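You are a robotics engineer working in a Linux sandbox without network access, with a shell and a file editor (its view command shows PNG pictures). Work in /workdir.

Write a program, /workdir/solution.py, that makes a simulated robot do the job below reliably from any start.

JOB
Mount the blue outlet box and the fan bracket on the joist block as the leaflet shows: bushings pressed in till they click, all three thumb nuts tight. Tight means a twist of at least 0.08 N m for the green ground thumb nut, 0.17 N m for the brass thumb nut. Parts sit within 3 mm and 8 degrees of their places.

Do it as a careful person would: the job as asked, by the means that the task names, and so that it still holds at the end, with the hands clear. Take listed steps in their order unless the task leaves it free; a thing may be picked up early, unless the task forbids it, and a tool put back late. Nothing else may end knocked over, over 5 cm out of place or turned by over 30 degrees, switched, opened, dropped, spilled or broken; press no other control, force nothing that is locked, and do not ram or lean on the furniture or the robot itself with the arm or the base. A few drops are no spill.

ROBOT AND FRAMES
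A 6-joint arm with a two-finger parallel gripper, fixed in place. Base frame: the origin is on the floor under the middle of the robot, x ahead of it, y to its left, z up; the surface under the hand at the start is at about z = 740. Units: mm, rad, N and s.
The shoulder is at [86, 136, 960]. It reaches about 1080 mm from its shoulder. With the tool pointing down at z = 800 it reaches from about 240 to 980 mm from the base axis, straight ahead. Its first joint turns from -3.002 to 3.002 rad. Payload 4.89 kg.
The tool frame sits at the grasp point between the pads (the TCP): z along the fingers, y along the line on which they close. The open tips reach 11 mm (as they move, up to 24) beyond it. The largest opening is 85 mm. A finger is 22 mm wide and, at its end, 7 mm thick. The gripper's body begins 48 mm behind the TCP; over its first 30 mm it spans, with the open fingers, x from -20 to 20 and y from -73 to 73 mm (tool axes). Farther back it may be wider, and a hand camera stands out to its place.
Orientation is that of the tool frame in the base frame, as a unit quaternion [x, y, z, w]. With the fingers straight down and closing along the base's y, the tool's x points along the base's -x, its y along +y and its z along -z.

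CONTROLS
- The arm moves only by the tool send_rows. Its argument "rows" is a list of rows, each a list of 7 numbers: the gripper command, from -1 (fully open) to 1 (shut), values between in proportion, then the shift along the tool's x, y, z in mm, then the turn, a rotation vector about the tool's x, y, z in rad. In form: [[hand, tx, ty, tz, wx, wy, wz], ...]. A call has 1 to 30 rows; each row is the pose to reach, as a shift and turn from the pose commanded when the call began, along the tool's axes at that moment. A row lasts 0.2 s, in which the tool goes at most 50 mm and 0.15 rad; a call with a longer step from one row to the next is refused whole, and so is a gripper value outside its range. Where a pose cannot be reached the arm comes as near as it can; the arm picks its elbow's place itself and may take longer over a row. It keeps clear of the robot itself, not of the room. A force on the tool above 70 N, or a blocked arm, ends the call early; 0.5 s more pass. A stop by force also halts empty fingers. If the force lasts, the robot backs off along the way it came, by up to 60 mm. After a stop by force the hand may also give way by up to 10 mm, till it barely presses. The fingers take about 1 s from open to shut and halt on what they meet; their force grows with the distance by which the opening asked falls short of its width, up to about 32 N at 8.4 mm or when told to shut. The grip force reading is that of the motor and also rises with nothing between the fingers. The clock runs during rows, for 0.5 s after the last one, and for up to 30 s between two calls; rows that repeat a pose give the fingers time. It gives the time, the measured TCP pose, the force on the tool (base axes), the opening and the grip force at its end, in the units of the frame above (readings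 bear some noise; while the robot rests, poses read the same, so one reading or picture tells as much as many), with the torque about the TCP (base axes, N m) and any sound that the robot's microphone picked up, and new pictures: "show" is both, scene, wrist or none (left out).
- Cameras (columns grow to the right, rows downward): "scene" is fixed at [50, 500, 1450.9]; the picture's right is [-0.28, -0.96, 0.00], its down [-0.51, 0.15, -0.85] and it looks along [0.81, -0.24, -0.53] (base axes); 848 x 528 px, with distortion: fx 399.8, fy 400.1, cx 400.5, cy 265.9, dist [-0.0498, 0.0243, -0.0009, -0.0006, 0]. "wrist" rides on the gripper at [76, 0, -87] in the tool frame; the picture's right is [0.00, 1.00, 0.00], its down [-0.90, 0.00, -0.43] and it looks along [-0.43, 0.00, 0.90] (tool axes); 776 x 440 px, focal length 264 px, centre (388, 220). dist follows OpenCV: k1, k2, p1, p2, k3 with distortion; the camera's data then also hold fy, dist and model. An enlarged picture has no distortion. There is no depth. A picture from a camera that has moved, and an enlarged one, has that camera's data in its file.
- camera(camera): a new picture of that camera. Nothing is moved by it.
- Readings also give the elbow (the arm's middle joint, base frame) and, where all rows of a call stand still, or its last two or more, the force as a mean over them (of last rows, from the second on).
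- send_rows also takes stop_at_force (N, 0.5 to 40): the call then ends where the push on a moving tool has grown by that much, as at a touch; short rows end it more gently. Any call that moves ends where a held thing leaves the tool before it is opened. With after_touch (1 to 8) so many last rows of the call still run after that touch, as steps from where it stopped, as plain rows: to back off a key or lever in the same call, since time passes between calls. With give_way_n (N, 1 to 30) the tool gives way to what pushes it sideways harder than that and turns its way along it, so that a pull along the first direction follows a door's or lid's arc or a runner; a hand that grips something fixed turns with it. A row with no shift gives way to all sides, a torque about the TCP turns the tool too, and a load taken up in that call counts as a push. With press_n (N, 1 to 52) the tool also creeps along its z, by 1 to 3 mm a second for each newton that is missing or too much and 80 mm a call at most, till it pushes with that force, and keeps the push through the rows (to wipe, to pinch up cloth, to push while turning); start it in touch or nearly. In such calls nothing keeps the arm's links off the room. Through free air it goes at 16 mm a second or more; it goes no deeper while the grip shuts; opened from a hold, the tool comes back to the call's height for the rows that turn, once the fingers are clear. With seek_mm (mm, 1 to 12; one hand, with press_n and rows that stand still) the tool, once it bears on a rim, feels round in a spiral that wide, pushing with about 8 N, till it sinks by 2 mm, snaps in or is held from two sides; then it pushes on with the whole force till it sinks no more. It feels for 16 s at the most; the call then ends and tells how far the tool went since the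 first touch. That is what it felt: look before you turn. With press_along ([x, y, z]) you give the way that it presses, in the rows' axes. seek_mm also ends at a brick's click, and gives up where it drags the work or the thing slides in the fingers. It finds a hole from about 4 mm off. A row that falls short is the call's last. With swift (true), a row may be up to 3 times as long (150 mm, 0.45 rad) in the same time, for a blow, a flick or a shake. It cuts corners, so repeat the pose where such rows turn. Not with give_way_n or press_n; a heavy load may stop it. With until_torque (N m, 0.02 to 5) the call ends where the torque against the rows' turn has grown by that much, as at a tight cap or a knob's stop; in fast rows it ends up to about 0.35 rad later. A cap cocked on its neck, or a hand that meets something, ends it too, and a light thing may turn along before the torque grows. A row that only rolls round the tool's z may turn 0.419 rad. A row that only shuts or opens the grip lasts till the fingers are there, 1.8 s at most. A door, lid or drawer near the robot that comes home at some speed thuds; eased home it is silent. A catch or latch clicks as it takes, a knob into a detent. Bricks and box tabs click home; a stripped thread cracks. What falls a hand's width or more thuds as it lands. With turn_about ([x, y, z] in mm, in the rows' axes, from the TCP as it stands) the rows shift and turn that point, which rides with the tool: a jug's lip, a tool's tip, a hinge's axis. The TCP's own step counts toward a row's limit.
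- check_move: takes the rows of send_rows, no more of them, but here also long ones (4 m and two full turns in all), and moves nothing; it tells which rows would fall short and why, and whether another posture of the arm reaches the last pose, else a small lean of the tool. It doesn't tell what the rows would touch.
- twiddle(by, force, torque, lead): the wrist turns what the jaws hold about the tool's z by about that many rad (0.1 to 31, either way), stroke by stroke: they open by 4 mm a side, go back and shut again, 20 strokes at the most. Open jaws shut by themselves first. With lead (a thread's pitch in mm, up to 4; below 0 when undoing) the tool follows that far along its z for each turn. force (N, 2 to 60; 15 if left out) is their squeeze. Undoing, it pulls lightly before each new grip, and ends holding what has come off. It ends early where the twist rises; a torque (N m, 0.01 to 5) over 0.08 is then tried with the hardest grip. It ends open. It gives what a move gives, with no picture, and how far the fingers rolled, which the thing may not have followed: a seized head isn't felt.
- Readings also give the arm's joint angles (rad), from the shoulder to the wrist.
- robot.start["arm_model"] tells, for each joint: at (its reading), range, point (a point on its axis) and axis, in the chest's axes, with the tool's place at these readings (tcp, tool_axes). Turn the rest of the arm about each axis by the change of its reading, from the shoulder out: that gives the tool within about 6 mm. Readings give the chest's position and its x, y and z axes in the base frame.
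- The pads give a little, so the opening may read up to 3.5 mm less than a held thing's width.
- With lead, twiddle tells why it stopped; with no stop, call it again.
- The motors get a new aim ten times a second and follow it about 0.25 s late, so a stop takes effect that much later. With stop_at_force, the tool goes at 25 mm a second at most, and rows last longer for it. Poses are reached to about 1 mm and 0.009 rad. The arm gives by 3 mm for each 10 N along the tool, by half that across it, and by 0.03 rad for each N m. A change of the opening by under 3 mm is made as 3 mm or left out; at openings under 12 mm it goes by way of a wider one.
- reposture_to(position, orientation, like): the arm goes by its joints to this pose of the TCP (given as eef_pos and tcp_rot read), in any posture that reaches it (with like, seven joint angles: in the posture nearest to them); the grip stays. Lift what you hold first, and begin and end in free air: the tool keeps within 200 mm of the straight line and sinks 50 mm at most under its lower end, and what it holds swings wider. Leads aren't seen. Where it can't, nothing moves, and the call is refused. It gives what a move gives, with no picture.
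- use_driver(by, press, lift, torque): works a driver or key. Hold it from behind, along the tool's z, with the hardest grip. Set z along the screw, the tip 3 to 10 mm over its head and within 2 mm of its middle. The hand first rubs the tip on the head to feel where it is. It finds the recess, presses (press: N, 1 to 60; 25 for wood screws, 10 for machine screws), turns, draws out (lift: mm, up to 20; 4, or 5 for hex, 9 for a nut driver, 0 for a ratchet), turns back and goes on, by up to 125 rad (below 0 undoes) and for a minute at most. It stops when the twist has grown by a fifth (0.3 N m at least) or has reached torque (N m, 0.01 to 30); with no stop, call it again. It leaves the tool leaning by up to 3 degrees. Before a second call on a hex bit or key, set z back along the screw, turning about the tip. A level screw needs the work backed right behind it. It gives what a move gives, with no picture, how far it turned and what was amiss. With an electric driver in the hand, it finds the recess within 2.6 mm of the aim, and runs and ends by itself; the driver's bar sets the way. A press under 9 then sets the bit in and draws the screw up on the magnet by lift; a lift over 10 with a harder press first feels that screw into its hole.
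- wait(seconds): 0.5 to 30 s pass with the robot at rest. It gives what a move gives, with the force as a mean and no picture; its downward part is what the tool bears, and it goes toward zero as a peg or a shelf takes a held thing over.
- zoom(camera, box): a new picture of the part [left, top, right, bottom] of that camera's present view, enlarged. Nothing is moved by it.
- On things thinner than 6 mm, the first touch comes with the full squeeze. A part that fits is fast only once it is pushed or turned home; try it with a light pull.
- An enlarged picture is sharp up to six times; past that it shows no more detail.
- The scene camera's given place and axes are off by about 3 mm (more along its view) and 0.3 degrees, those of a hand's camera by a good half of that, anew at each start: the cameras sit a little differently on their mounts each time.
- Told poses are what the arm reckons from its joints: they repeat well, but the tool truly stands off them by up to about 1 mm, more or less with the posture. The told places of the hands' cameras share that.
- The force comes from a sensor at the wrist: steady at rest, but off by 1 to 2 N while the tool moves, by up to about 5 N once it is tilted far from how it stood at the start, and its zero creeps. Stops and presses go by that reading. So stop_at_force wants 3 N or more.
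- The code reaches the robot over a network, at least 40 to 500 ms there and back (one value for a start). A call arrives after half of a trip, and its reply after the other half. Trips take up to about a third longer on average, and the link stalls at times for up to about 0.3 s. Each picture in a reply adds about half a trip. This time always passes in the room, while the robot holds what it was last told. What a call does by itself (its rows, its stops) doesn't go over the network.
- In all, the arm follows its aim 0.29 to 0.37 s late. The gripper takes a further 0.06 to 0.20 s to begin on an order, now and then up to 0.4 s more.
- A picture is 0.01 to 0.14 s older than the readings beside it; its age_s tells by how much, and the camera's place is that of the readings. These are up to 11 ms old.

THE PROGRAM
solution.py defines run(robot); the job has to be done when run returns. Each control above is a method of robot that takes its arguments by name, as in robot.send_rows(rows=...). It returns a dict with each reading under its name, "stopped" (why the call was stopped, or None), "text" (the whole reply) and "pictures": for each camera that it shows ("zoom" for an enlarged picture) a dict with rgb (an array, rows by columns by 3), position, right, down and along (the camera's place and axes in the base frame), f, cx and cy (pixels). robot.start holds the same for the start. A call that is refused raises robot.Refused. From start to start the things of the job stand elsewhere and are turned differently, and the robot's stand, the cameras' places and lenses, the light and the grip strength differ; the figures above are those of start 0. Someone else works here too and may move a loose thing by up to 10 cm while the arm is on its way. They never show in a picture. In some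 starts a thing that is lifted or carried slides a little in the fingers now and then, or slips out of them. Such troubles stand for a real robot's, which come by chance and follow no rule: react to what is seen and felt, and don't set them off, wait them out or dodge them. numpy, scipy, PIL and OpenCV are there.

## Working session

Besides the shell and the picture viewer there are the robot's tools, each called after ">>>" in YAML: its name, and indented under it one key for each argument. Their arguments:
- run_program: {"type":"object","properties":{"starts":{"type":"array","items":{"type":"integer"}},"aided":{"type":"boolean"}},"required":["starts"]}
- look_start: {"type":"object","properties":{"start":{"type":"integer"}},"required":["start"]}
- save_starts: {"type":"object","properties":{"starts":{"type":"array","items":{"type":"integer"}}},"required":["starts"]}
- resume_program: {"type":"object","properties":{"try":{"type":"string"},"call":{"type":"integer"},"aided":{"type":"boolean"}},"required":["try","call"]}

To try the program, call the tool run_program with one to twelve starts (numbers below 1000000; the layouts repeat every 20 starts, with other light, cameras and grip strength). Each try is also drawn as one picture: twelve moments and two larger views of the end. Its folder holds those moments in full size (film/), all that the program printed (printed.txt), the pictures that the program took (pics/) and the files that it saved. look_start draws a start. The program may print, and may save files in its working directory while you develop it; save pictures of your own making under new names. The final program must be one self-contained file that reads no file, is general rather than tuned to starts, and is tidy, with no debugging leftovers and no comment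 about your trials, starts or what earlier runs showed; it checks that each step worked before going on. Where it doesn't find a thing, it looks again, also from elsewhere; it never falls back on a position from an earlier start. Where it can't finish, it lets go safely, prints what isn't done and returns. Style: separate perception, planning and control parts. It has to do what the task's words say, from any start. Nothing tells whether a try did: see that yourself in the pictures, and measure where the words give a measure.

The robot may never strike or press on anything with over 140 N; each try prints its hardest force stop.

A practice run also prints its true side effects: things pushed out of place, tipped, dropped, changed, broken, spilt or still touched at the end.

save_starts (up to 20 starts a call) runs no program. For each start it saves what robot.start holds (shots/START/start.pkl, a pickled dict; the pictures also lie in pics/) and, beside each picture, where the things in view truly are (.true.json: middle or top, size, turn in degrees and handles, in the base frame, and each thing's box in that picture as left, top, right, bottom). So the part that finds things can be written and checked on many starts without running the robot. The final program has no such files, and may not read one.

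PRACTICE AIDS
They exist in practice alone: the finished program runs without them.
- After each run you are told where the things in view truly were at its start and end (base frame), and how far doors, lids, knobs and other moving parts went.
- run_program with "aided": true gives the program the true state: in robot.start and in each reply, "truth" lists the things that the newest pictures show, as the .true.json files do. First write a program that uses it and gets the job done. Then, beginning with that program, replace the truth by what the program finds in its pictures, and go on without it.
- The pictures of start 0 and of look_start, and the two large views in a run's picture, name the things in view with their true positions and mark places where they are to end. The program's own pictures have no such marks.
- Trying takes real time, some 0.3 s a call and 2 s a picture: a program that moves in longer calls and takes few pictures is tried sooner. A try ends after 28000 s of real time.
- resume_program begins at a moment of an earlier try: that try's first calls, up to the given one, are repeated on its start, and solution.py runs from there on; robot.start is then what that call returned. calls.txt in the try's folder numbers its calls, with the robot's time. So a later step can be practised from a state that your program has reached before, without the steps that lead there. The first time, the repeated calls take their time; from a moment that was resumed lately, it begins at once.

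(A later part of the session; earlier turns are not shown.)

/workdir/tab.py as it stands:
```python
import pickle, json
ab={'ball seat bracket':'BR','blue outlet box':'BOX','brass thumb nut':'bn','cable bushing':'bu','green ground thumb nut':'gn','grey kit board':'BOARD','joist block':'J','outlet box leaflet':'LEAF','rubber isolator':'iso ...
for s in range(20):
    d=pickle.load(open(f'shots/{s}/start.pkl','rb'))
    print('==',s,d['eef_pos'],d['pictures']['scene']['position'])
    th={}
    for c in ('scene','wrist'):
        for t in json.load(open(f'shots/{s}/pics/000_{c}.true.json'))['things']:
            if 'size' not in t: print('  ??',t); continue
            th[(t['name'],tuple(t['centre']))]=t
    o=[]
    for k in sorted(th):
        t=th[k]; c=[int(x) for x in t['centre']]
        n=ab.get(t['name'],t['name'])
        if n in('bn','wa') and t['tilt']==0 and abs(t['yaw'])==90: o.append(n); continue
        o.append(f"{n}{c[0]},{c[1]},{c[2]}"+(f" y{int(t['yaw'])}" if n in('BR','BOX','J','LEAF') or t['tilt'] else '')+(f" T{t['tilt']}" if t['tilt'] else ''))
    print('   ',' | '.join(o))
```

```bash
cd /workdir; ls -R runs/002_start1 | head -50; cat runs/002_start1/calls.txt; python3 -c "
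import cv2,glob,numpy as np
f=sorted(glob.glob('runs/002_start1/pics/*zoom*.png')); print(f)
ims=[cv2.imread(x)[::-1,::-1] for x in f]
cv2.imwrite('pics/leaf.png',np.vstack([np.hstack([ims[1],ims[0]]),np.hstack([ims[5],ims[4]]),np.hstack([ims[3],ims[2]])]))
"
```

```text
runs/002_start1:
calls.txt
film
film.png
pics
printed.txt
solution.py

runs/002_start1/film:
00_0s.png
01_0s.png
02_0s.png
03_5s.png
04_5s.png
05_5s.png
06_5s.png
07_5s.png
08_5s.png
09_7s.png
10_7s.png
11_7s.png

runs/002_start1/pics:
000_scene.json
000_scene.png
000_wrist.json
000_wrist.png
001_wrist.json
001_wrist.png
002_zoom.json
002_zoom.png
003_zoom.json
003_zoom.png
004_zoom.json
004_zoom.png
005_zoom.json
005_zoom.png
007_zoom.json
007_zoom.png
008_zoom.json
008_zoom.png
1 2.9 s send_rows
2 3.4 s zoom
3 4.0 s zoom
4 4.6 s zoom
5 5.2 s zoom
6 5.7 s zoom
7 6.3 s zoom
['runs/002_start1/pics/002_zoom.png', 'runs/002_start1/pics/003_zoom.png', 'runs/002_start1/pics/004_zoom.png', 'runs/002_start1/pics/005_zoom.png', 'runs/002_start1/pics/007_zoom.png', 'runs/002_start1/pics/008_zoom.png']
```

View /workdir/pics/leaf.png

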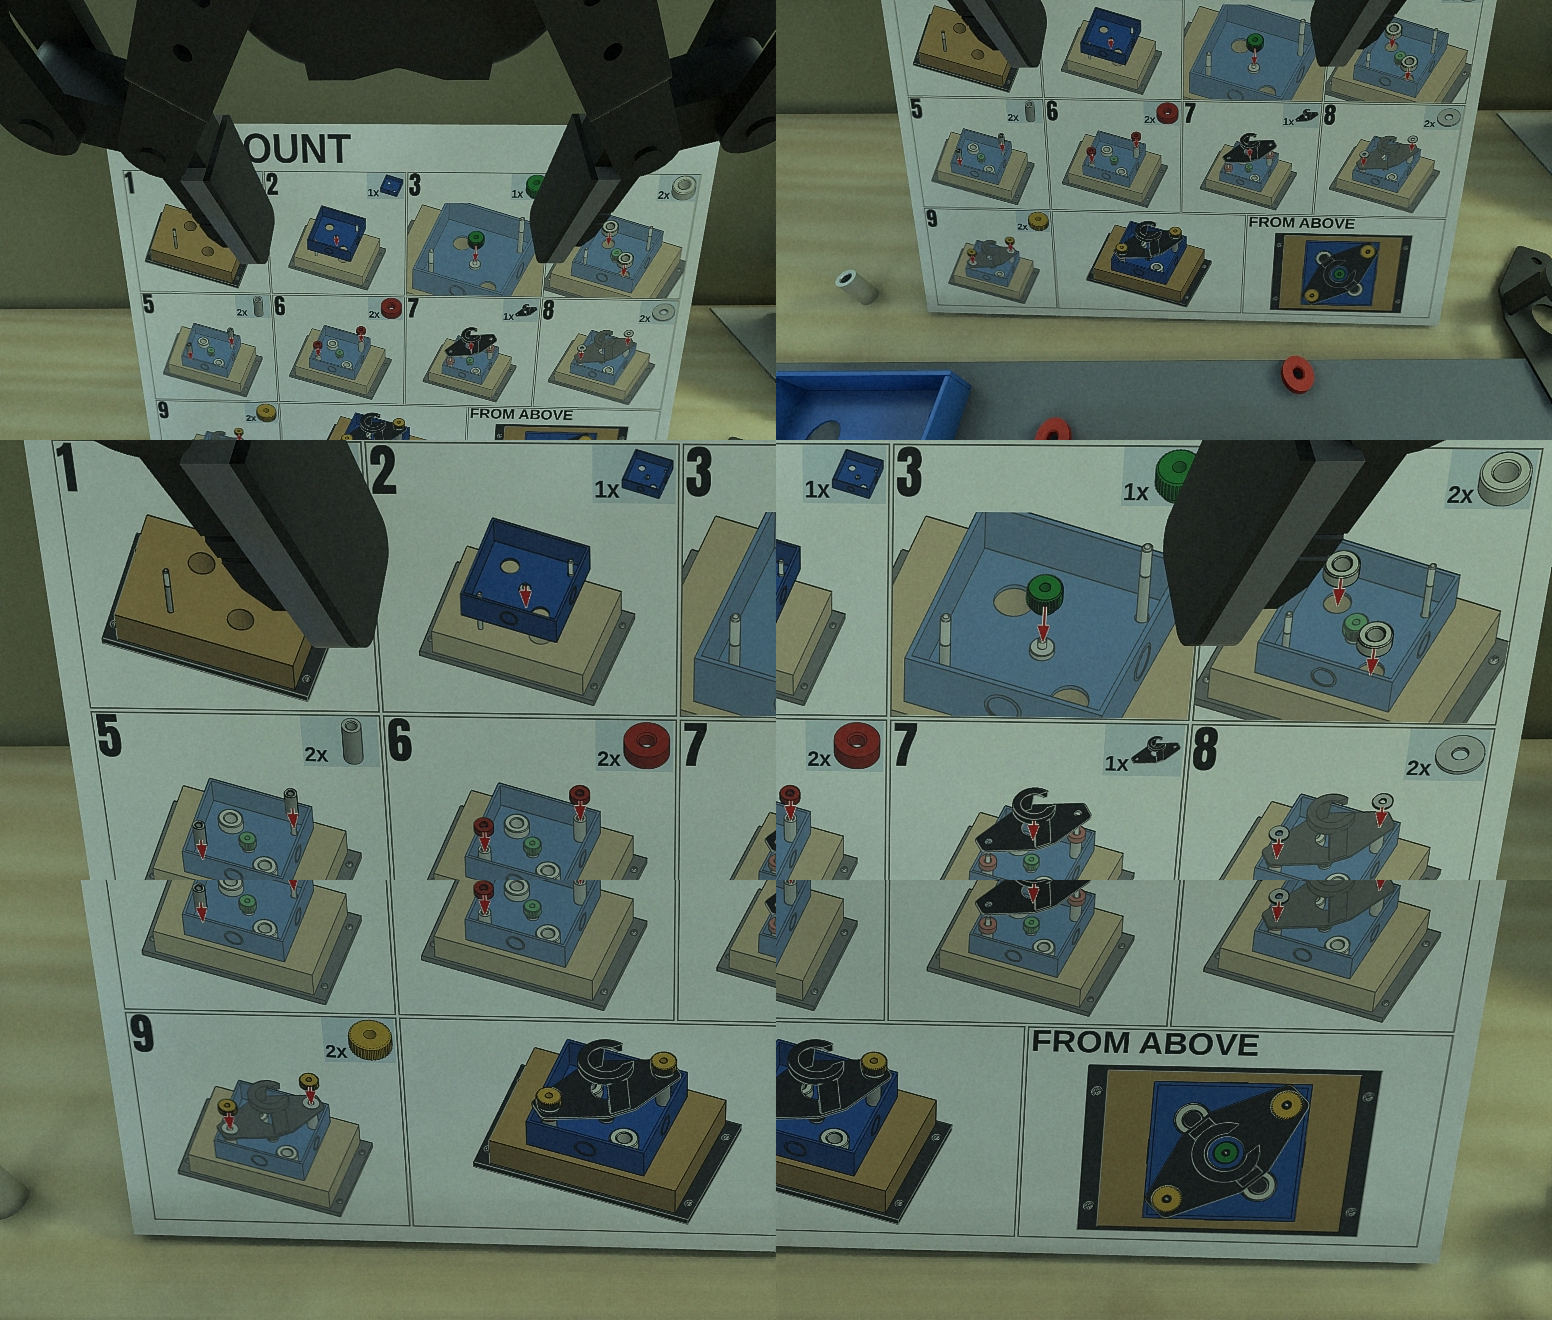

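```bash
cd /workdir
cat > xlib.py <<'E'
import numpy as np, cv2, pickle
from scipy.spatial.transform import Rotation as Rot

class Arm:
    def __init__(s, robot):
        s.r=robot; s.last=robot.start
        s.p=np.array(robot.start['eef_pos']); s.R=Rot.from_quat(robot.start['tcp_rot']).as_matrix(); s.g=-1
    def go(s,p,R=None,g=None,v=40,pr=False,**kw):
        if g is not None: s.g=g
        if R is None: R=s.R
        d=s.R.T@(np.array(p,float)-s.p); w=Rot.from_matrix(s.R.T@R).as_rotvec()
        n=int(max(1,np.ceil(np.linalg.norm(d)/v),np.ceil(np.linalg.norm(w)/0.13)))
        rows=[[s.g,*(d*(i+1)/n),*(w*(i+1)/n)] for i in range(n)]
        rows+= [rows[-1]]*2
        s.last=s.r.send_rows(rows=[[float(x) for x in r] for r in rows],**kw)
        s.p=np.array(p,float); s.R=R
        if pr: print(p, s.last['text'])
        return s.last
    def zoom_at(s,P,size):
        R=Rot.from_quat(s.last['tcp_rot']).as_matrix(); p=np.array(s.last['eef_pos'])
        c=CC.T@(R.T@(np.array(P)-p)-np.array([76,0,-87]))
        u=388+263.5*c[0]/c[2]; v=220+263.5*c[1]/c[2]; h=max(36.7,263.5*size/2/c[2]); w=h*776/440
        return s.r.zoom(camera='wrist',box=[int(max(0,u-w)),int(max(0,v-h)),int(min(776,u+w)),int(min(440,v+h))])
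CC=np.array([[0,1,0],[-0.9022,0,-0.4314],[-0.4314,0,0.9022]]).T
def cam_pose(pos, look, up=(0,0,-1)):
    pos=np.array(pos,float)
    a=np.array(look,float)-pos; a/=np.linalg.norm(a)
    r=np.cross(a,up); r/=np.linalg.norm(r); d=np.cross(a,r)
    R=np.array([r,d,a]).T@CC.T
    R=Rot.from_matrix(R).as_matrix()
    return np.array(pos)-R@np.array([76,0,-87]),R
def down(yaw):
    return Rot.from_euler('z',yaw,degrees=True).as_matrix()@np.diag([-1.,1,-1])
E
cat xlib.py > solution.py; cat >> solution.py <<'E'
def run(robot):
    a=Arm(robot)
    print(robot.start['truth'][0])
    T=[('box',[618,-28,768],170),('joist',[548,-240,803],230),('br',[721,-540,771],170),('bn',[548,-500,756],100),('gn',[481,-22,756],40),('bu',[551,85,758],40),('iso',[646,-155,753],40),('sp',[745,32,758],50)]
    for n,P,sz in T:
        P=np.array(P,float)
        d=150 if sz<60 else 200
        # top view
        a.go(P+np.array([76,0,d-87]),down(0))
        a.zoom_at(P,sz)
        p,R=cam_pose(P+np.array([-0.82,0,0.57])*(d+30),P)
        if n in('iso','sp'): p,R=cam_pose(P+np.array([-0.6,0.,0.8])*(d+30),P)
        a.go(p+np.array([0,0,0]),R)
        a.zoom_at(P,sz)
        a.go(P+np.array([0,0,200]),down(0))
E
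```

```text
(no output)
```

>>> run_program:
  starts: [1]
  aided: true

```text
start 1: the program ran to its end; ended at 69 s after 40 calls; force stops 0; side effects: none; picture: runs/003_start1/film.png
truly, at the start (base frame, mm): blue outlet box middle [618.0, -28.0, 768.0], turned -90.0 degrees; steel spacer middle [379.0, -321.0, 758.0], turned 108.0 degrees; rubber isolator middle [682.0, -324.0, 753.0], turned 90.0 degrees; wide washer middle [578.0, -470.0, 759.0], turned -90.0 degrees; steel spacer middle [745.0, 32.0, 758.0], turned 130.0 degrees; rubber isolator middle [646.0, -155.0, 753.0], turned 169.0 degrees; wide washer middle [518.0, -470.0, 759.0], turned -90.0 degrees; ball seat bracket middle [721.0, -540.0, 771.0], turned 154.0 degrees; green ground thumb nut middle [481.0, -22.0, 756.0], turned 121.0 degrees; cable bushing middle [455.0, 171.0, 749.0], turned 130.0 degrees; brass thumb nut middle [578.0, -535.0, 756.0], turned 90.0 degrees; cable bushing middle [551.0, 85.0, 758.0], turned -162.0 degrees; brass thumb nut middle [518.0, -535.0, 756.0], turned 90.0 degrees; joist block middle [548.0, -240.0, 803.0], turned -90.0 degrees; outlet box leaflet middle [820.0, -241.0, 873.0], turned -92.0 degrees; grey kit board middle [573.0, -240.0, 751.0], turned -90.0 degrees
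truly, at the end (base frame, mm): blue outlet box middle [618.0, -28.0, 768.0], turned -90.0 degrees; steel spacer middle [379.0, -321.0, 758.0], turned 108.0 degrees; rubber isolator middle [682.0, -324.0, 753.0], turned 90.0 degrees; wide washer middle [578.0, -470.0, 759.0], turned -90.0 degrees; steel spacer middle [745.0, 32.0, 758.0], turned 130.0 degrees; rubber isolator middle [646.0, -155.0, 753.0], turned 169.0 degrees; wide washer middle [518.0, -470.0, 759.0], turned -90.0 degrees; ball seat bracket middle [721.0, -540.0, 771.0], turned 154.0 degrees; green ground thumb nut middle [481.0, -22.0, 756.0], turned 121.0 degrees; cable bushing middle [455.0, 171.0, 749.0], turned 130.0 degrees; brass thumb nut middle [578.0, -535.0, 756.0], turned 90.0 degrees; cable bushing middle [551.0, 85.0, 758.0], turned -162.0 degrees; brass thumb nut middle [518.0, -535.0, 756.0], turned 90.0 degrees; outlet box leaflet middle [859.0, -231.0, 873.0], turned -101.0 degrees; joist block middle [548.0, -240.0, 803.0], turned -90.0 degrees; grey kit board middle [573.0, -240.0, 751.0], turned -90.0 degrees
{'name': 'blue outlet box', 'centre': [618.0, -28.0, 768.0], 'size': [119.0, 119.0, 38.0], 'yaw': -90.0, 'tilt': 0, 'foot_top_z': [749.0, 787.0]}
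```

```bash
cd /workdir; cat > mont.py <<'E'
import cv2,glob,numpy as np,sys
def mont(files,out,cols=2,scale=1.0,gamma=1.0,label=True):
    ims=[]
    for f in files:
        im=cv2.imread(f) if isinstance(f,str) else f
        if gamma!=1: im=(255*(im/255.)**gamma).astype(np.uint8)
        if scale!=1: im=cv2.resize(im,None,fx=scale,fy=scale,interpolation=cv2.INTER_AREA)
        im=np.ascontiguousarray(im)
        if label and isinstance(f,str): cv2.putText(im,f.split('/')[-1][:-4],(3,14),0,0.5,(255,255,255),1)
        ims.append(im)
    h=max(i.shape[0] for i in ims); w=max(i.shape[1] for i in ims)
    ims=[cv2.copyMakeBorder(i,0,h-i.shape[0],0,w-i.shape[1],cv2.BORDER_CONSTANT) for i in ims]
    while len(ims)%cols: ims.append(ims[0]*0)
    cv2.imwrite(out,np.vstack([np.hstack(ims[i:i+cols]) for i in range(0,len(ims),cols)]))
E
python3 -c "
from mont import *
f=sorted(glob.glob('runs/003_start1/pics/*zoom*.png')); print(f)
mont(f[:8],'pics/a.png',gamma=0.7); mont(f[8:],'pics/b.png',gamma=0.7)"
```

```text
['runs/003_start1/pics/002_zoom.png', 'runs/003_start1/pics/005_zoom.png', 'runs/003_start1/pics/009_zoom.png', 'runs/003_start1/pics/011_zoom.png', 'runs/003_start1/pics/015_zoom.png', 'runs/003_start1/pics/018_zoom.png', 'runs/003_start1/pics/022_zoom.png', 'runs/003_start1/pics/024_zoom.png', 'runs/003_start1/pics/028_zoom.png', 'runs/003_start1/pics/031_zoom.png', 'runs/003_start1/pics/035_zoom.png', 'runs/003_start1/pics/037_zoom.png', 'runs/003_start1/pics/041_zoom.png', 'runs/003_start1/pics/044_zoom.png', 'runs/003_start1/pics/048_zoom.png', 'runs/003_start1/pics/050_zoom.png']
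```

View /workdir/pics/a.png

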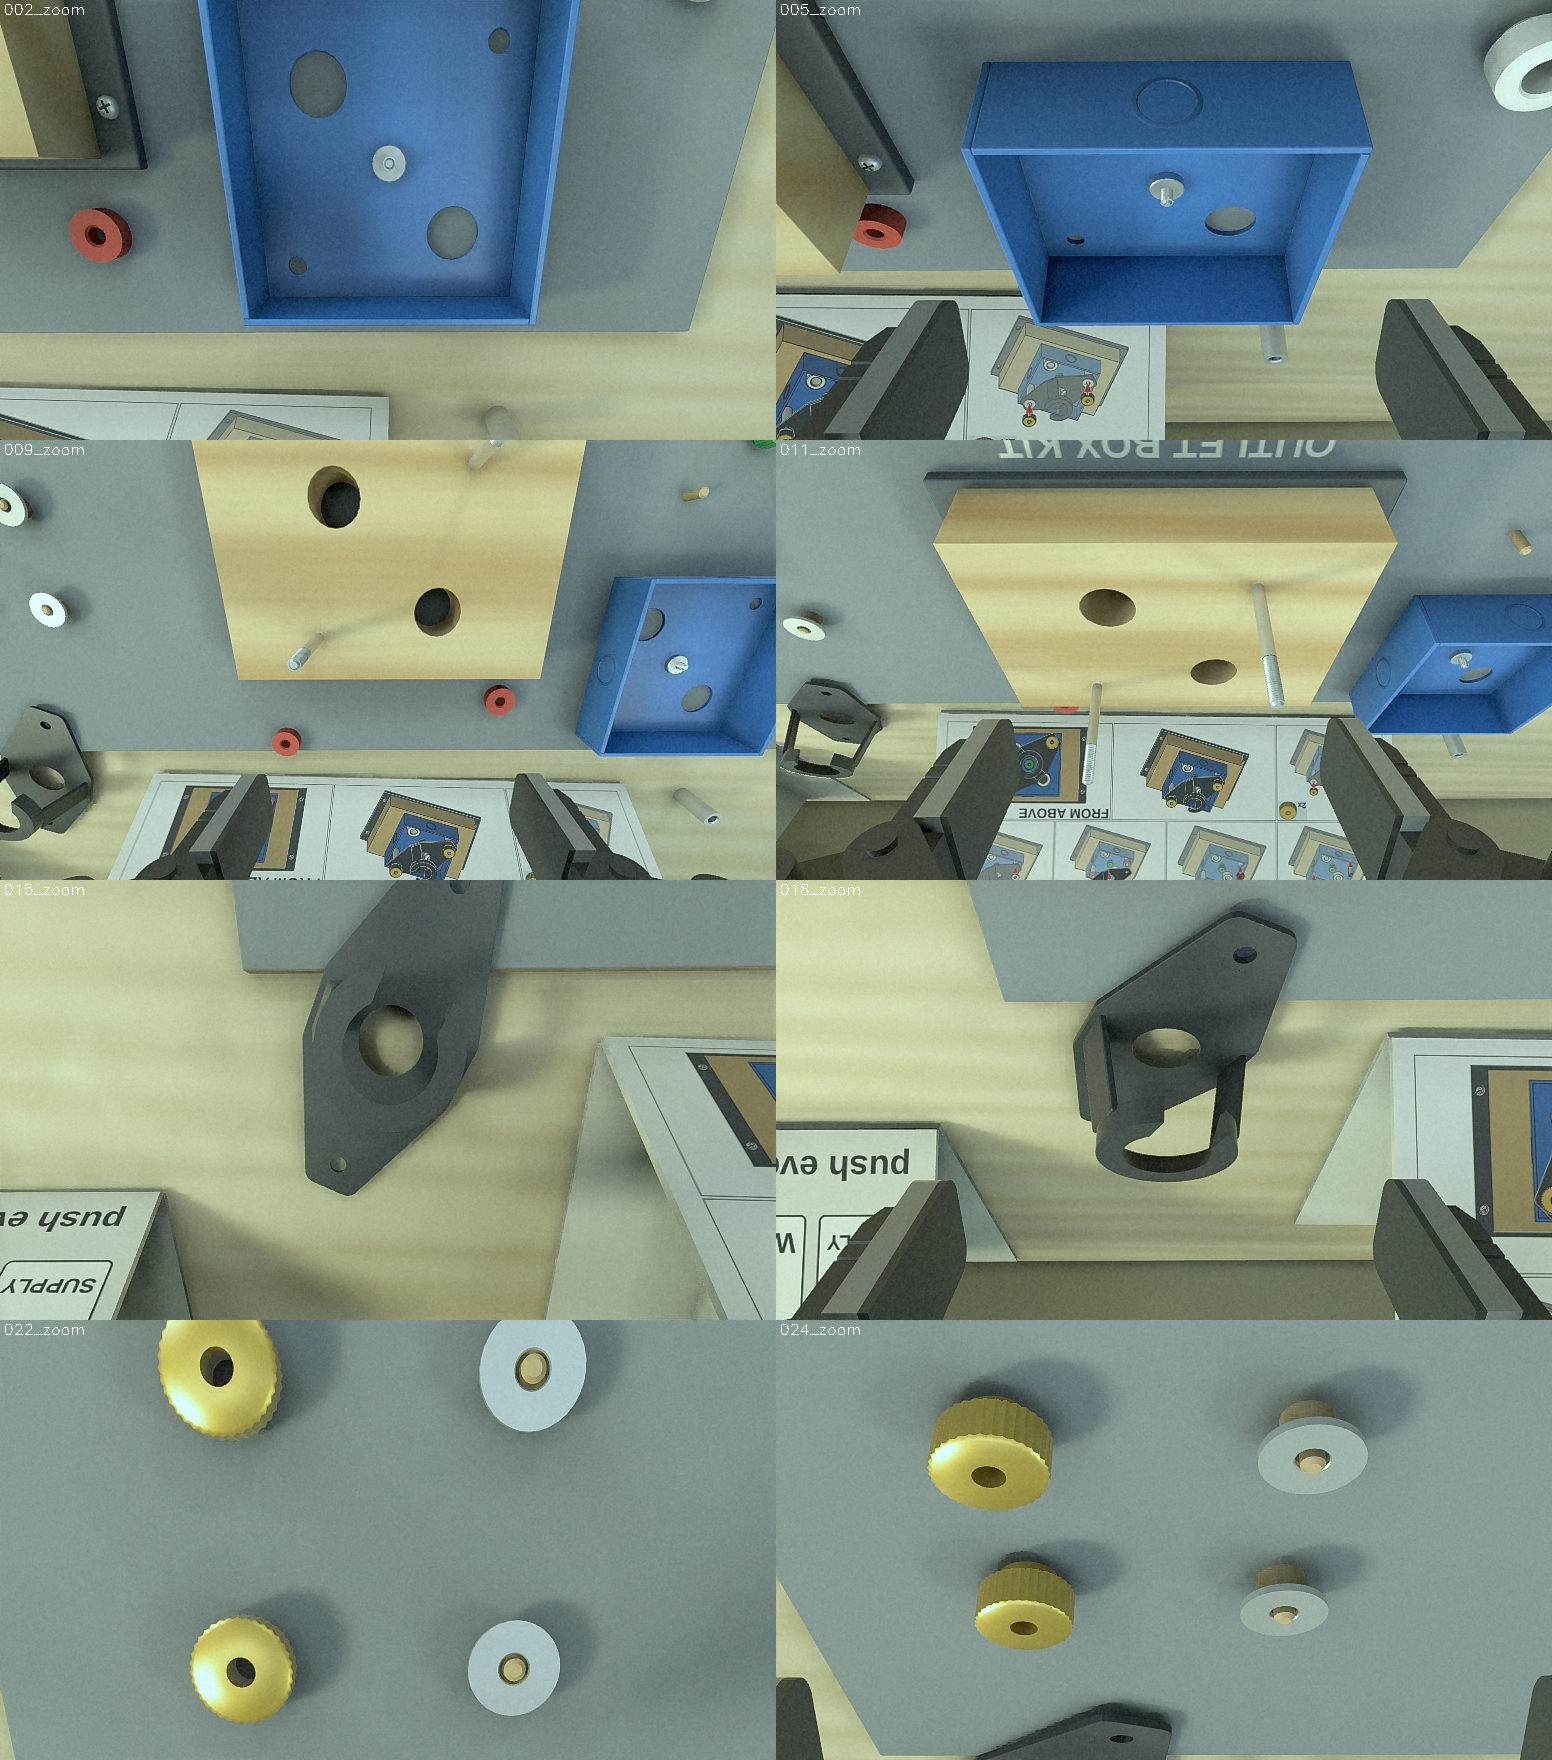

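View /workdir/pics/b.png

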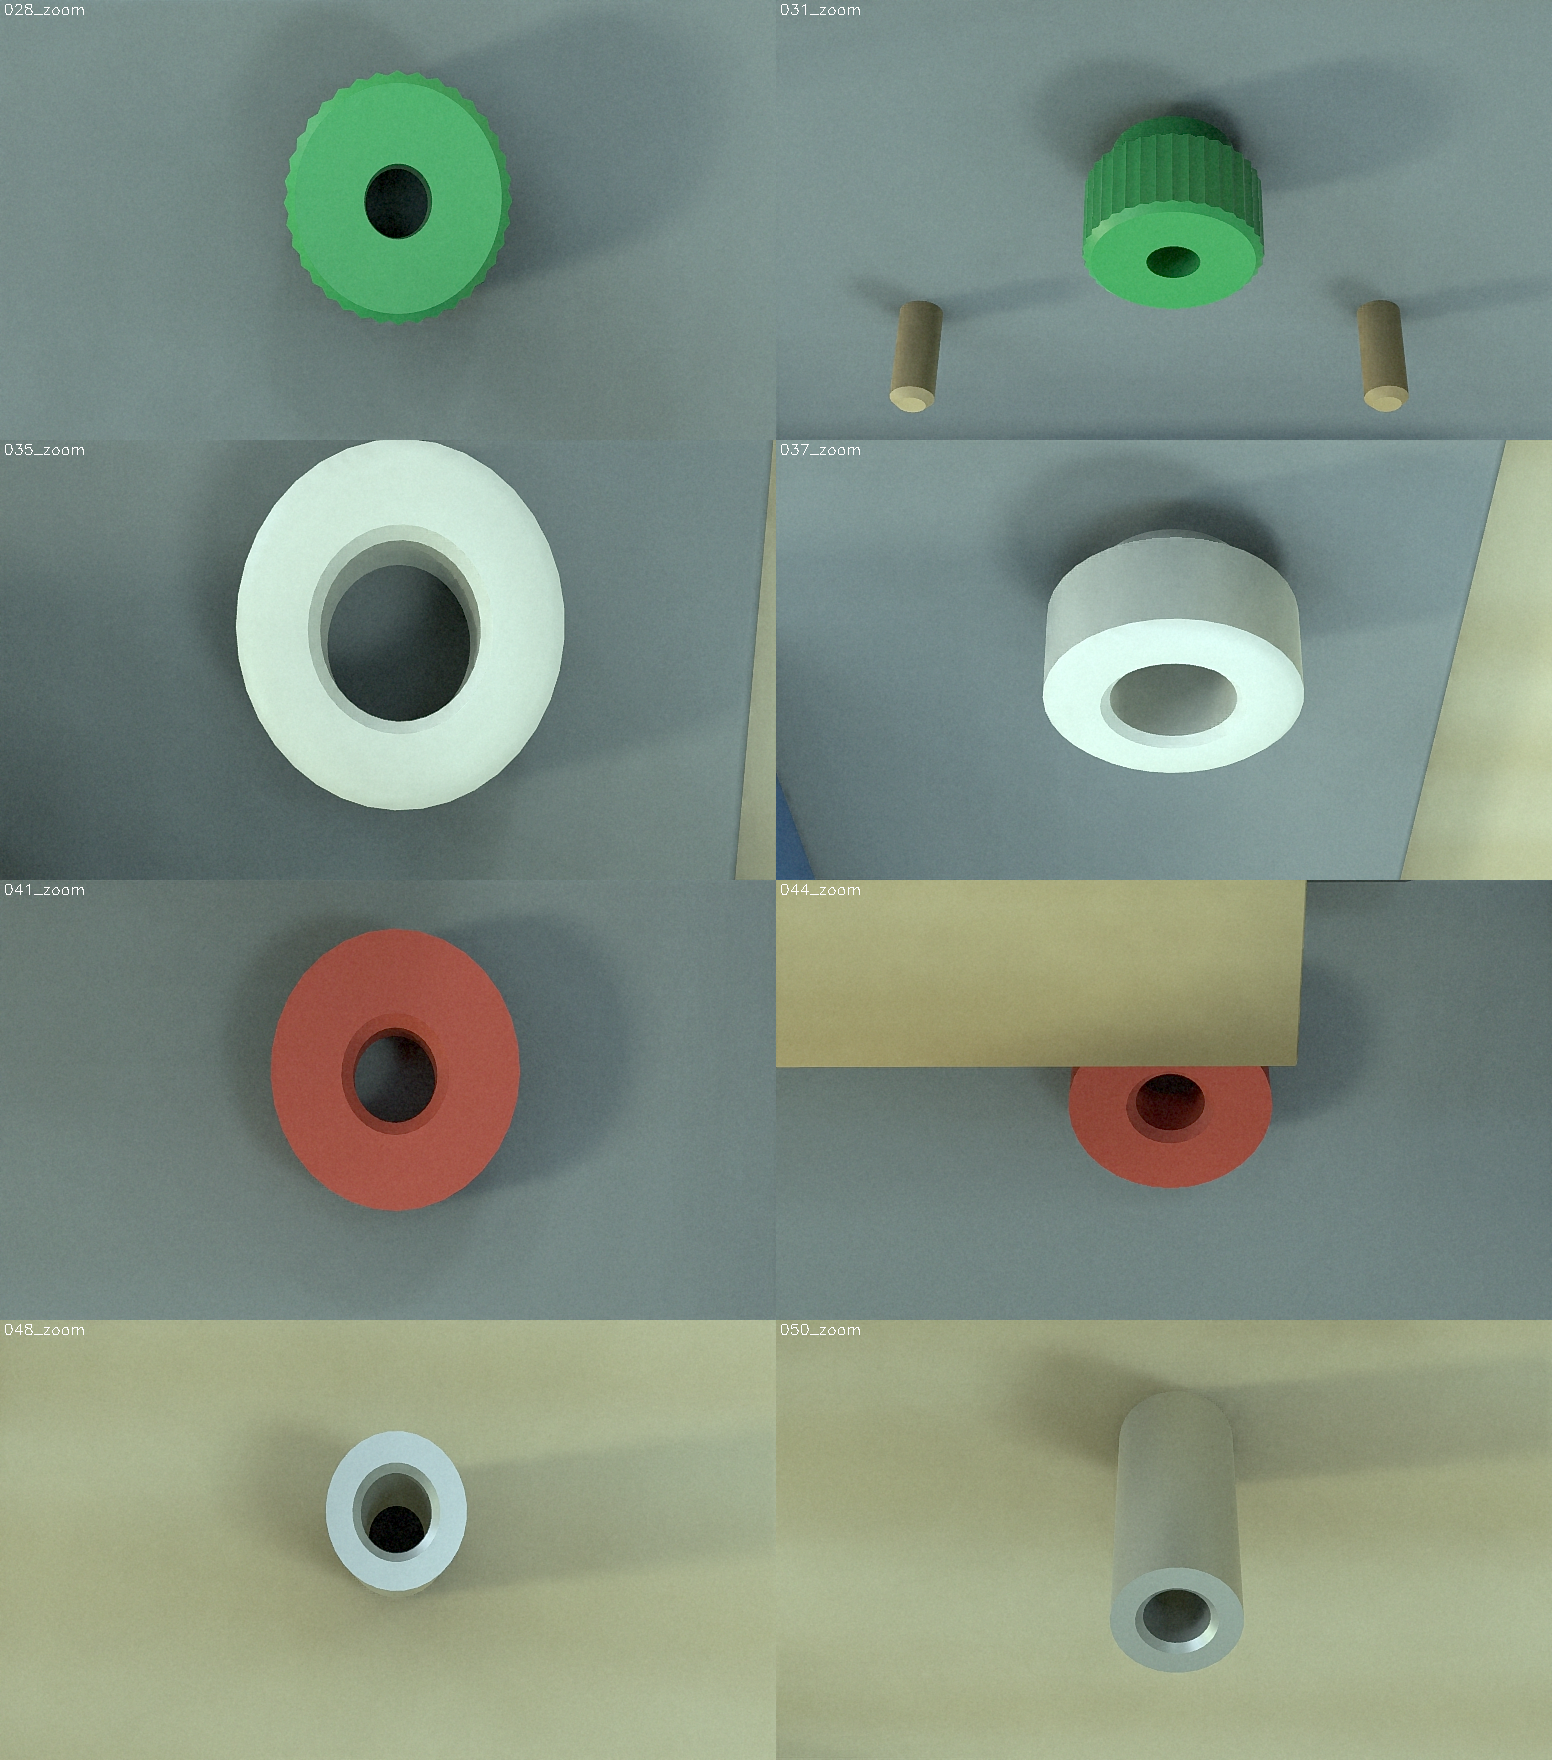

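```bash
cd /workdir; cat > geo.py <<'E'
import json,numpy as np
np.set_printoptions(precision=1,suppress=True)
def cam(f): 
    c=json.load(open(f)); return c
def ray(c,u,v):
    d=np.array(c['along'])+np.array(c['right'])*(u-c['cx'])/c['f']+np.array(c['down'])*(v-c['cy'])/c['f']
    return np.array(c['position']),d/np.linalg.norm(d)
def tri(*obs):
    A=np.zeros((3,3));b=np.zeros(3)
    for c,u,v in obs:
        o,d=ray(c,u,v); M=np.eye(3)-np.outer(d,d); A+=M;b+=M@o
    return np.linalg.solve(A,b)
def onz(c,u,v,z):
    o,d=ray(c,u,v); return o+d*(z-o[2])/d[2]
E
python3 -c "
from geo import *
C=lambda n:cam(f'runs/003_start1/pics/{n:03d}_zoom.json')
a,b=C(9),C(11)
print('hole1',tri((a,334,57),(b,331,167)),'hole2',tri((a,437,172),(b,437,231)))
print('stud1 base',tri((a,320,196),(b,322,245)),'top',tri((a,293,225),(b,312,341)))
print('stud2 base',tri((a,474,27),(b,481,147)),'top',tri((a,497,1),(b,501,263)))
for p in [(157,103),(621,103),(246,266),(534,266)]: print(onz(b,*p,794))
print('hole d',onz(b,304,167,794),onz(b,360,168,794))
print('plate',onz(b,148,38,755),onz(b,630,39,755))
a,b=C(2),C(5)
print('box stud top',tri((a,389,163),(b,391,202)),'boss',tri((a,389,163),(b,391,189)))
print('small',tri((a,298,265),(b,300,239)),'big',tri((a,452,232),(b,454,220)))
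print('rim',tri((a,244,325),(b,260,325)),tri((a,537,324),(b,523,324)))
for p in [(298,265),(499,40),(452,232),(318,84),(288,265),(307,265),(427,232),(478,232)]: print(onz(a,*p,751.5))
print(onz(a,372,163,755),onz(a,406,163,755))
a,b=C(15),C(18)
print('br hole',tri((a,459,6),(b,469,75)), onz(a,338,284,743),'centre',tri((a,391,161),(b,390,168)))
a,b=C(28),C(31); print('gn top',tri((a,398,201),(b,397,262)), onz(b,136,404,763),onz(b,610,403,763),onz(b,145,309,749),onz(b,602,308,749))
"

```

```text
hole1 [ 518.2 -268.4  793.2] hole2 [ 574.4 -212.6  792.8]
stud1 base [ 587.7 -281.5  794. ] top [ 589.1 -282.3  853.5]
stud2 base [ 505.7 -198.2  792.4] top [ 509.5 -199.7  850.4]
[ 478.8 -334.4  794. ]
[ 479.1 -146.3  794. ]
[ 613.7 -334.9  794. ]
[ 614.2 -145.5  794. ]
hole d [ 517.3 -281.1  794. ] [ 518.1 -254.4  794. ]
plate [ 474.7 -348.5  755. ] [ 475.5 -132.   755. ]
box stud top [616.5 -28.1 761.1] boss [616.4 -28.1 754.7]
small [658.2 -69.7 750.9] big [644.   -0.3 750.5]
rim [675.7 -87.  785.4] [675.4  31.3 785.6]
[658.1 -69.5 751.5]
[574.6  13.6 751.5]
[643.9  -0.2 751.5]
[588.6 -55.8 751.5]
[658.1 -74.  751.5]
[658.1 -65.4 751.5]
[643.9 -11.3 751.5]
[643.9  11.3 751.5]
[616.4 -35.  755. ] [616.5 -21.1 755. ]
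br hole [ 665.6 -514.4  752.4] [ 770.6 -566.   743. ] centre [ 717.1 -540.1  748.6]
gn top [479.8 -21.9 762.6] [509.3 -54.3 763. ] [509.    4.3 763. ] [509.1 -54.4 749. ] [508.8   4.3 749. ]
```

```bash
cd /workdir; cat xlib.py > solution.py; cat >> solution.py <<'E'
def run(robot):
    a=Arm(robot)
    sc=robot.start['pictures']['scene']
    P=sc['position']+sc['along']*620+sc['down']*30
    print(P)
    v=-sc['along']; z=sc['down']
    R1=np.array([v,np.cross(z,v),z]).T
    R2=np.array([np.cross(v,z),v,z]).T
    if R2[0,0]>0: R2=R2@np.diag([-1,-1,1.])
    out=[]
    for R,gs in ((R2,(-1,)),(R1,(-1,0.25,0.6,1))):
        for g in gs:
            a.go(P,R,g=g); a.go(P,R,g=g); r=a.go(P,R,g=g)
            z=robot.zoom(camera='scene',box=[sc['cx']-190,sc['cy']-170,sc['cx']+190,sc['cy']+45])
            print(g,r['opening'],r['eef_pos'],r['tcp_rot'])
            out.append((r['eef_pos'],r['tcp_rot'],r['opening'],z['pictures']['zoom']))
    pickle.dump(out,open('hand.pkl','wb'))
    a.go([420,-60,1000],down(0),g=-1)
    a.go([420,-60,1000],down(0))
    # touch the table at several openings
    for g in (-1,0,0.25,0.5,0.7,1):
        a.go([380,-60,800],down(0),g=g); a.go([380,-60,775],g=g); a.go([380,-60,775],g=g)
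        r=robot.send_rows(rows=[[g,0,0,i*1.0,0,0,0] for i in range(1,31)],stop_at_force=4)
        print(g,r['opening'],r['eef_pos'],r['force'],r['stopped'],r['time_s'])
        r=robot.wait(seconds=0.5)
        print('   ',r['eef_pos'],r['force'])
        r=robot.send_rows(rows=[[g,0,0,-20,0,0,0]]*3)
        print('   ',r['eef_pos'],r['force'])
        a.p=np.array(r['eef_pos']); 
    print(r['text'])
E
```

```text
(no output)
```

>>> run_program:
  starts: [1]

```text
start 1: the program ran to its end; ended at 114 s after 58 calls; force stops 0; side effects: none; picture: runs/004_start1/film.png
truly, at the start (base frame, mm): blue outlet box middle [618.0, -28.0, 768.0], turned -90.0 degrees; steel spacer middle [379.0, -321.0, 758.0], turned 108.0 degrees; rubber isolator middle [682.0, -324.0, 753.0], turned 90.0 degrees; wide washer middle [578.0, -470.0, 759.0], turned -90.0 degrees; steel spacer middle [745.0, 32.0, 758.0], turned 130.0 degrees; rubber isolator middle [646.0, -155.0, 753.0], turned 169.0 degrees; wide washer middle [518.0, -470.0, 759.0], turned -90.0 degrees; ball seat bracket middle [721.0, -540.0, 771.0], turned 154.0 degrees; green ground thumb nut middle [481.0, -22.0, 756.0], turned 121.0 degrees; cable bushing middle [455.0, 171.0, 749.0], turned 130.0 degrees; brass thumb nut middle [578.0, -535.0, 756.0], turned 90.0 degrees; cable bushing middle [551.0, 85.0, 758.0], turned -162.0 degrees; brass thumb nut middle [518.0, -535.0, 756.0], turned 90.0 degrees; joist block middle [548.0, -240.0, 803.0], turned -90.0 degrees; outlet box leaflet middle [820.0, -241.0, 873.0], turned -92.0 degrees; grey kit board middle [573.0, -240.0, 751.0], turned -90.0 degrees
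truly, at the end (base frame, mm): blue outlet box middle [618.0, -28.0, 768.0], turned -90.0 degrees; steel spacer middle [379.0, -321.0, 758.0], turned 108.0 degrees; rubber isolator middle [682.0, -324.0, 753.0], turned 90.0 degrees; wide washer middle [578.0, -470.0, 759.0], turned -90.0 degrees; steel spacer middle [745.0, 32.0, 758.0], turned 130.0 degrees; rubber isolator middle [646.0, -155.0, 753.0], turned 169.0 degrees; wide washer middle [518.0, -470.0, 759.0], turned -90.0 degrees; ball seat bracket middle [721.0, -540.0, 771.0], turned 154.0 degrees; green ground thumb nut middle [481.0, -22.0, 756.0], turned 121.0 degrees; cable bushing middle [455.0, 171.0, 749.0], turned 130.0 degrees; brass thumb nut middle [578.0, -535.0, 756.0], turned 90.0 degrees; cable bushing middle [551.0, 85.0, 758.0], turned -162.0 degrees; brass thumb nut middle [518.0, -535.0, 756.0], turned 90.0 degrees; joist block middle [548.0, -240.0, 803.0], turned -90.0 degrees; grey kit board middle [573.0, -240.0, 751.0], turned -90.0 degrees
54 254.309 981.618]
-1 85.2 [307.6, 254.2, 981.7] [0.105, 0.914, 0.39, 0.044]
-1 85.2 [307.9, 254.1, 982.4] [0.721, 0.571, 0.308, -0.245]
0.25 31.9 [307.9, 254.1, 982.4] [0.721, 0.571, 0.308, -0.245]
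0.6 16.7 [307.9, 254.1, 982.4] [0.721, 0.571, 0.308, -0.245]
1 0.0 [307.9, 254.1, 982.4] [0.721, 0.571, 0.308, -0.245]
-1 85.2 [380.1, -60.0, 751.0] [-0.2, -0.4, 1.0] stopped in row 27: the force on the tool changed by as much as was asked; the commanded pose now lies on the row's line, as far along as the tool got 51.6
    [380.2, -60.0, 751.1] [-0.3, -0.3, 0.7]
    [379.5, -60.1, 771.6] [-0.6, 0.2, 0.2]
0 43.1 [380.4, -60.4, 762.4] [-0.1, -0.3, 1.2] stopped in row 15: the force on the tool changed by as much as was asked; the commanded pose now lies on the row's line, as far along as the tool got 63.4
    [380.5, -60.4, 762.4] [-0.3, -0.4, 0.9]
    [379.3, -60.2, 782.3] [-0.4, 0.4, 0.3]
0.25 31.9 [381.3, -60.1, 763.7] [0.3, 0.1, 1.2] stopped in row 14: the force on the tool changed by as much as was asked; the commanded pose now lies on the row's line, as far along as the tool got 75.0
    [381.3, -60.1, 763.7] [0.0, 0.2, 0.9]
    [380.3, -59.9, 783.3] [-0.6, -0.5, 0.2]
0.5 21.1 [380.8, -60.0, 764.4] [-0.5, 0.3, 1.2] stopped in row 14: the force on the tool changed by as much as was asked; the commanded pose now lies on the row's line, as far along as the tool got 86.8
    [380.9, -60.0, 764.4] [-0.1, 0.2, 0.8]
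    [380.3, -59.8, 784.3] [-0.3, 0.2, 0.3]
0.7 13.3 [380.5, -60.4, 764.7] [-0.7, 0.5, 1.3] stopped in row 13: the force on the tool changed by as much as was asked; the commanded pose now lies on the row's line, as far along as the tool got 98.4
    [380.5, -60.4, 764.7] [-0.6, 0.2, 1.0]
    [380.4, -60.1, 784.6] [-0.3, -0.1, 0.7]
1 0.0 [379.7, -60.0, 764.2] [-0.1, 0.3, 0.8] stopped in row 13: the force on the tool changed by as much as was asked; the commanded pose now lies on the row's line, as far along as the tool got 110.7
    [379.7, -60.0, 764.3] [0.1, 0.1, 0.5]
    [379.6, -60.4, 783.8] [-0.1, 0.1, 0.1]
time_s: 113.7
eef_pos: [379.6, -60.4, 783.8]
tcp_rot: [0.0, 1.0, -0.001, -0.002]
force: [-0.1, 0.1, 0.1]
mean force: [-0.63, 0.22, 0.36]
torque: [0.03, -0.04, -0.02]
opening: 0.0
finger_force: 27.0
joint angles: [-0.607, 0.084, 0.0, 2.632, 2.714, 1.574, -0.609]
elbow: [93.1, -14.9, 1383.0]
joints allow a turn about the tool's z of: [3.665, -2.443]
chest position: [0.1, 0.0, 960.1]
chest axes: [[1.0, 0.0, 0.0], [0.0, 1.0, 0.0], [0.0, 0.0, 1.0]]
```

```bash
cd /workdir; ls runs/004_start1; cat > t1.py <<'E'
import pickle,numpy as np,cv2
from scipy.spatial.transform import Rotation as Rot
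from mont import mont
D=pickle.load(open('runs/004_start1/hand.pkl','rb'))
ims=[]
for i,(p,q,o,c) in enumerate(D):
    R=Rot.from_quat(q).as_matrix(); s=2.2
    zz,aa=np.meshgrid(np.arange(-230,35,1/s),np.arange(-115,115,1/s),indexing='ij')
    L=np.stack([aa,0*aa,zz],-1) if i==0 else np.stack([0*aa,aa,zz],-1)
    W=L@R.T+p-c['position']
    d=W@c['along']; u=c['cx']+c['f']*(W@c['right'])/d; v=c['cy']+c['f']*(W@c['down'])/d
    im=cv2.remap(c['rgb'][:,:,::-1].copy(),u.astype('f4'),v.astype('f4'),1)
    im=(255*(im/255.)**0.6).astype('u1')
    for z in range(-220,35,20):
        y=int((z+230)*s); cv2.line(im,(0,y),(im.shape[1],y),(0,255,255) if z==0 else (90,90,90),1); cv2.putText(im,str(z),(0,y),0,0.4,(255,255,255))
    for a in range(-100,115,20):
        x=int((a+115)*s); cv2.line(im,(x,0),(x,im.shape[0]),(0,255,255) if a==0 else (90,90,90),1); cv2.putText(im,str(a),(x,12),0,0.4,(255,255,255))
    ims.append(im)
mont(ims,'pics/a.png',cols=3)
E
python3 t1.py
```

```text
calls.txt
film
film.png
hand.pkl
pics
printed.txt
solution.py
```

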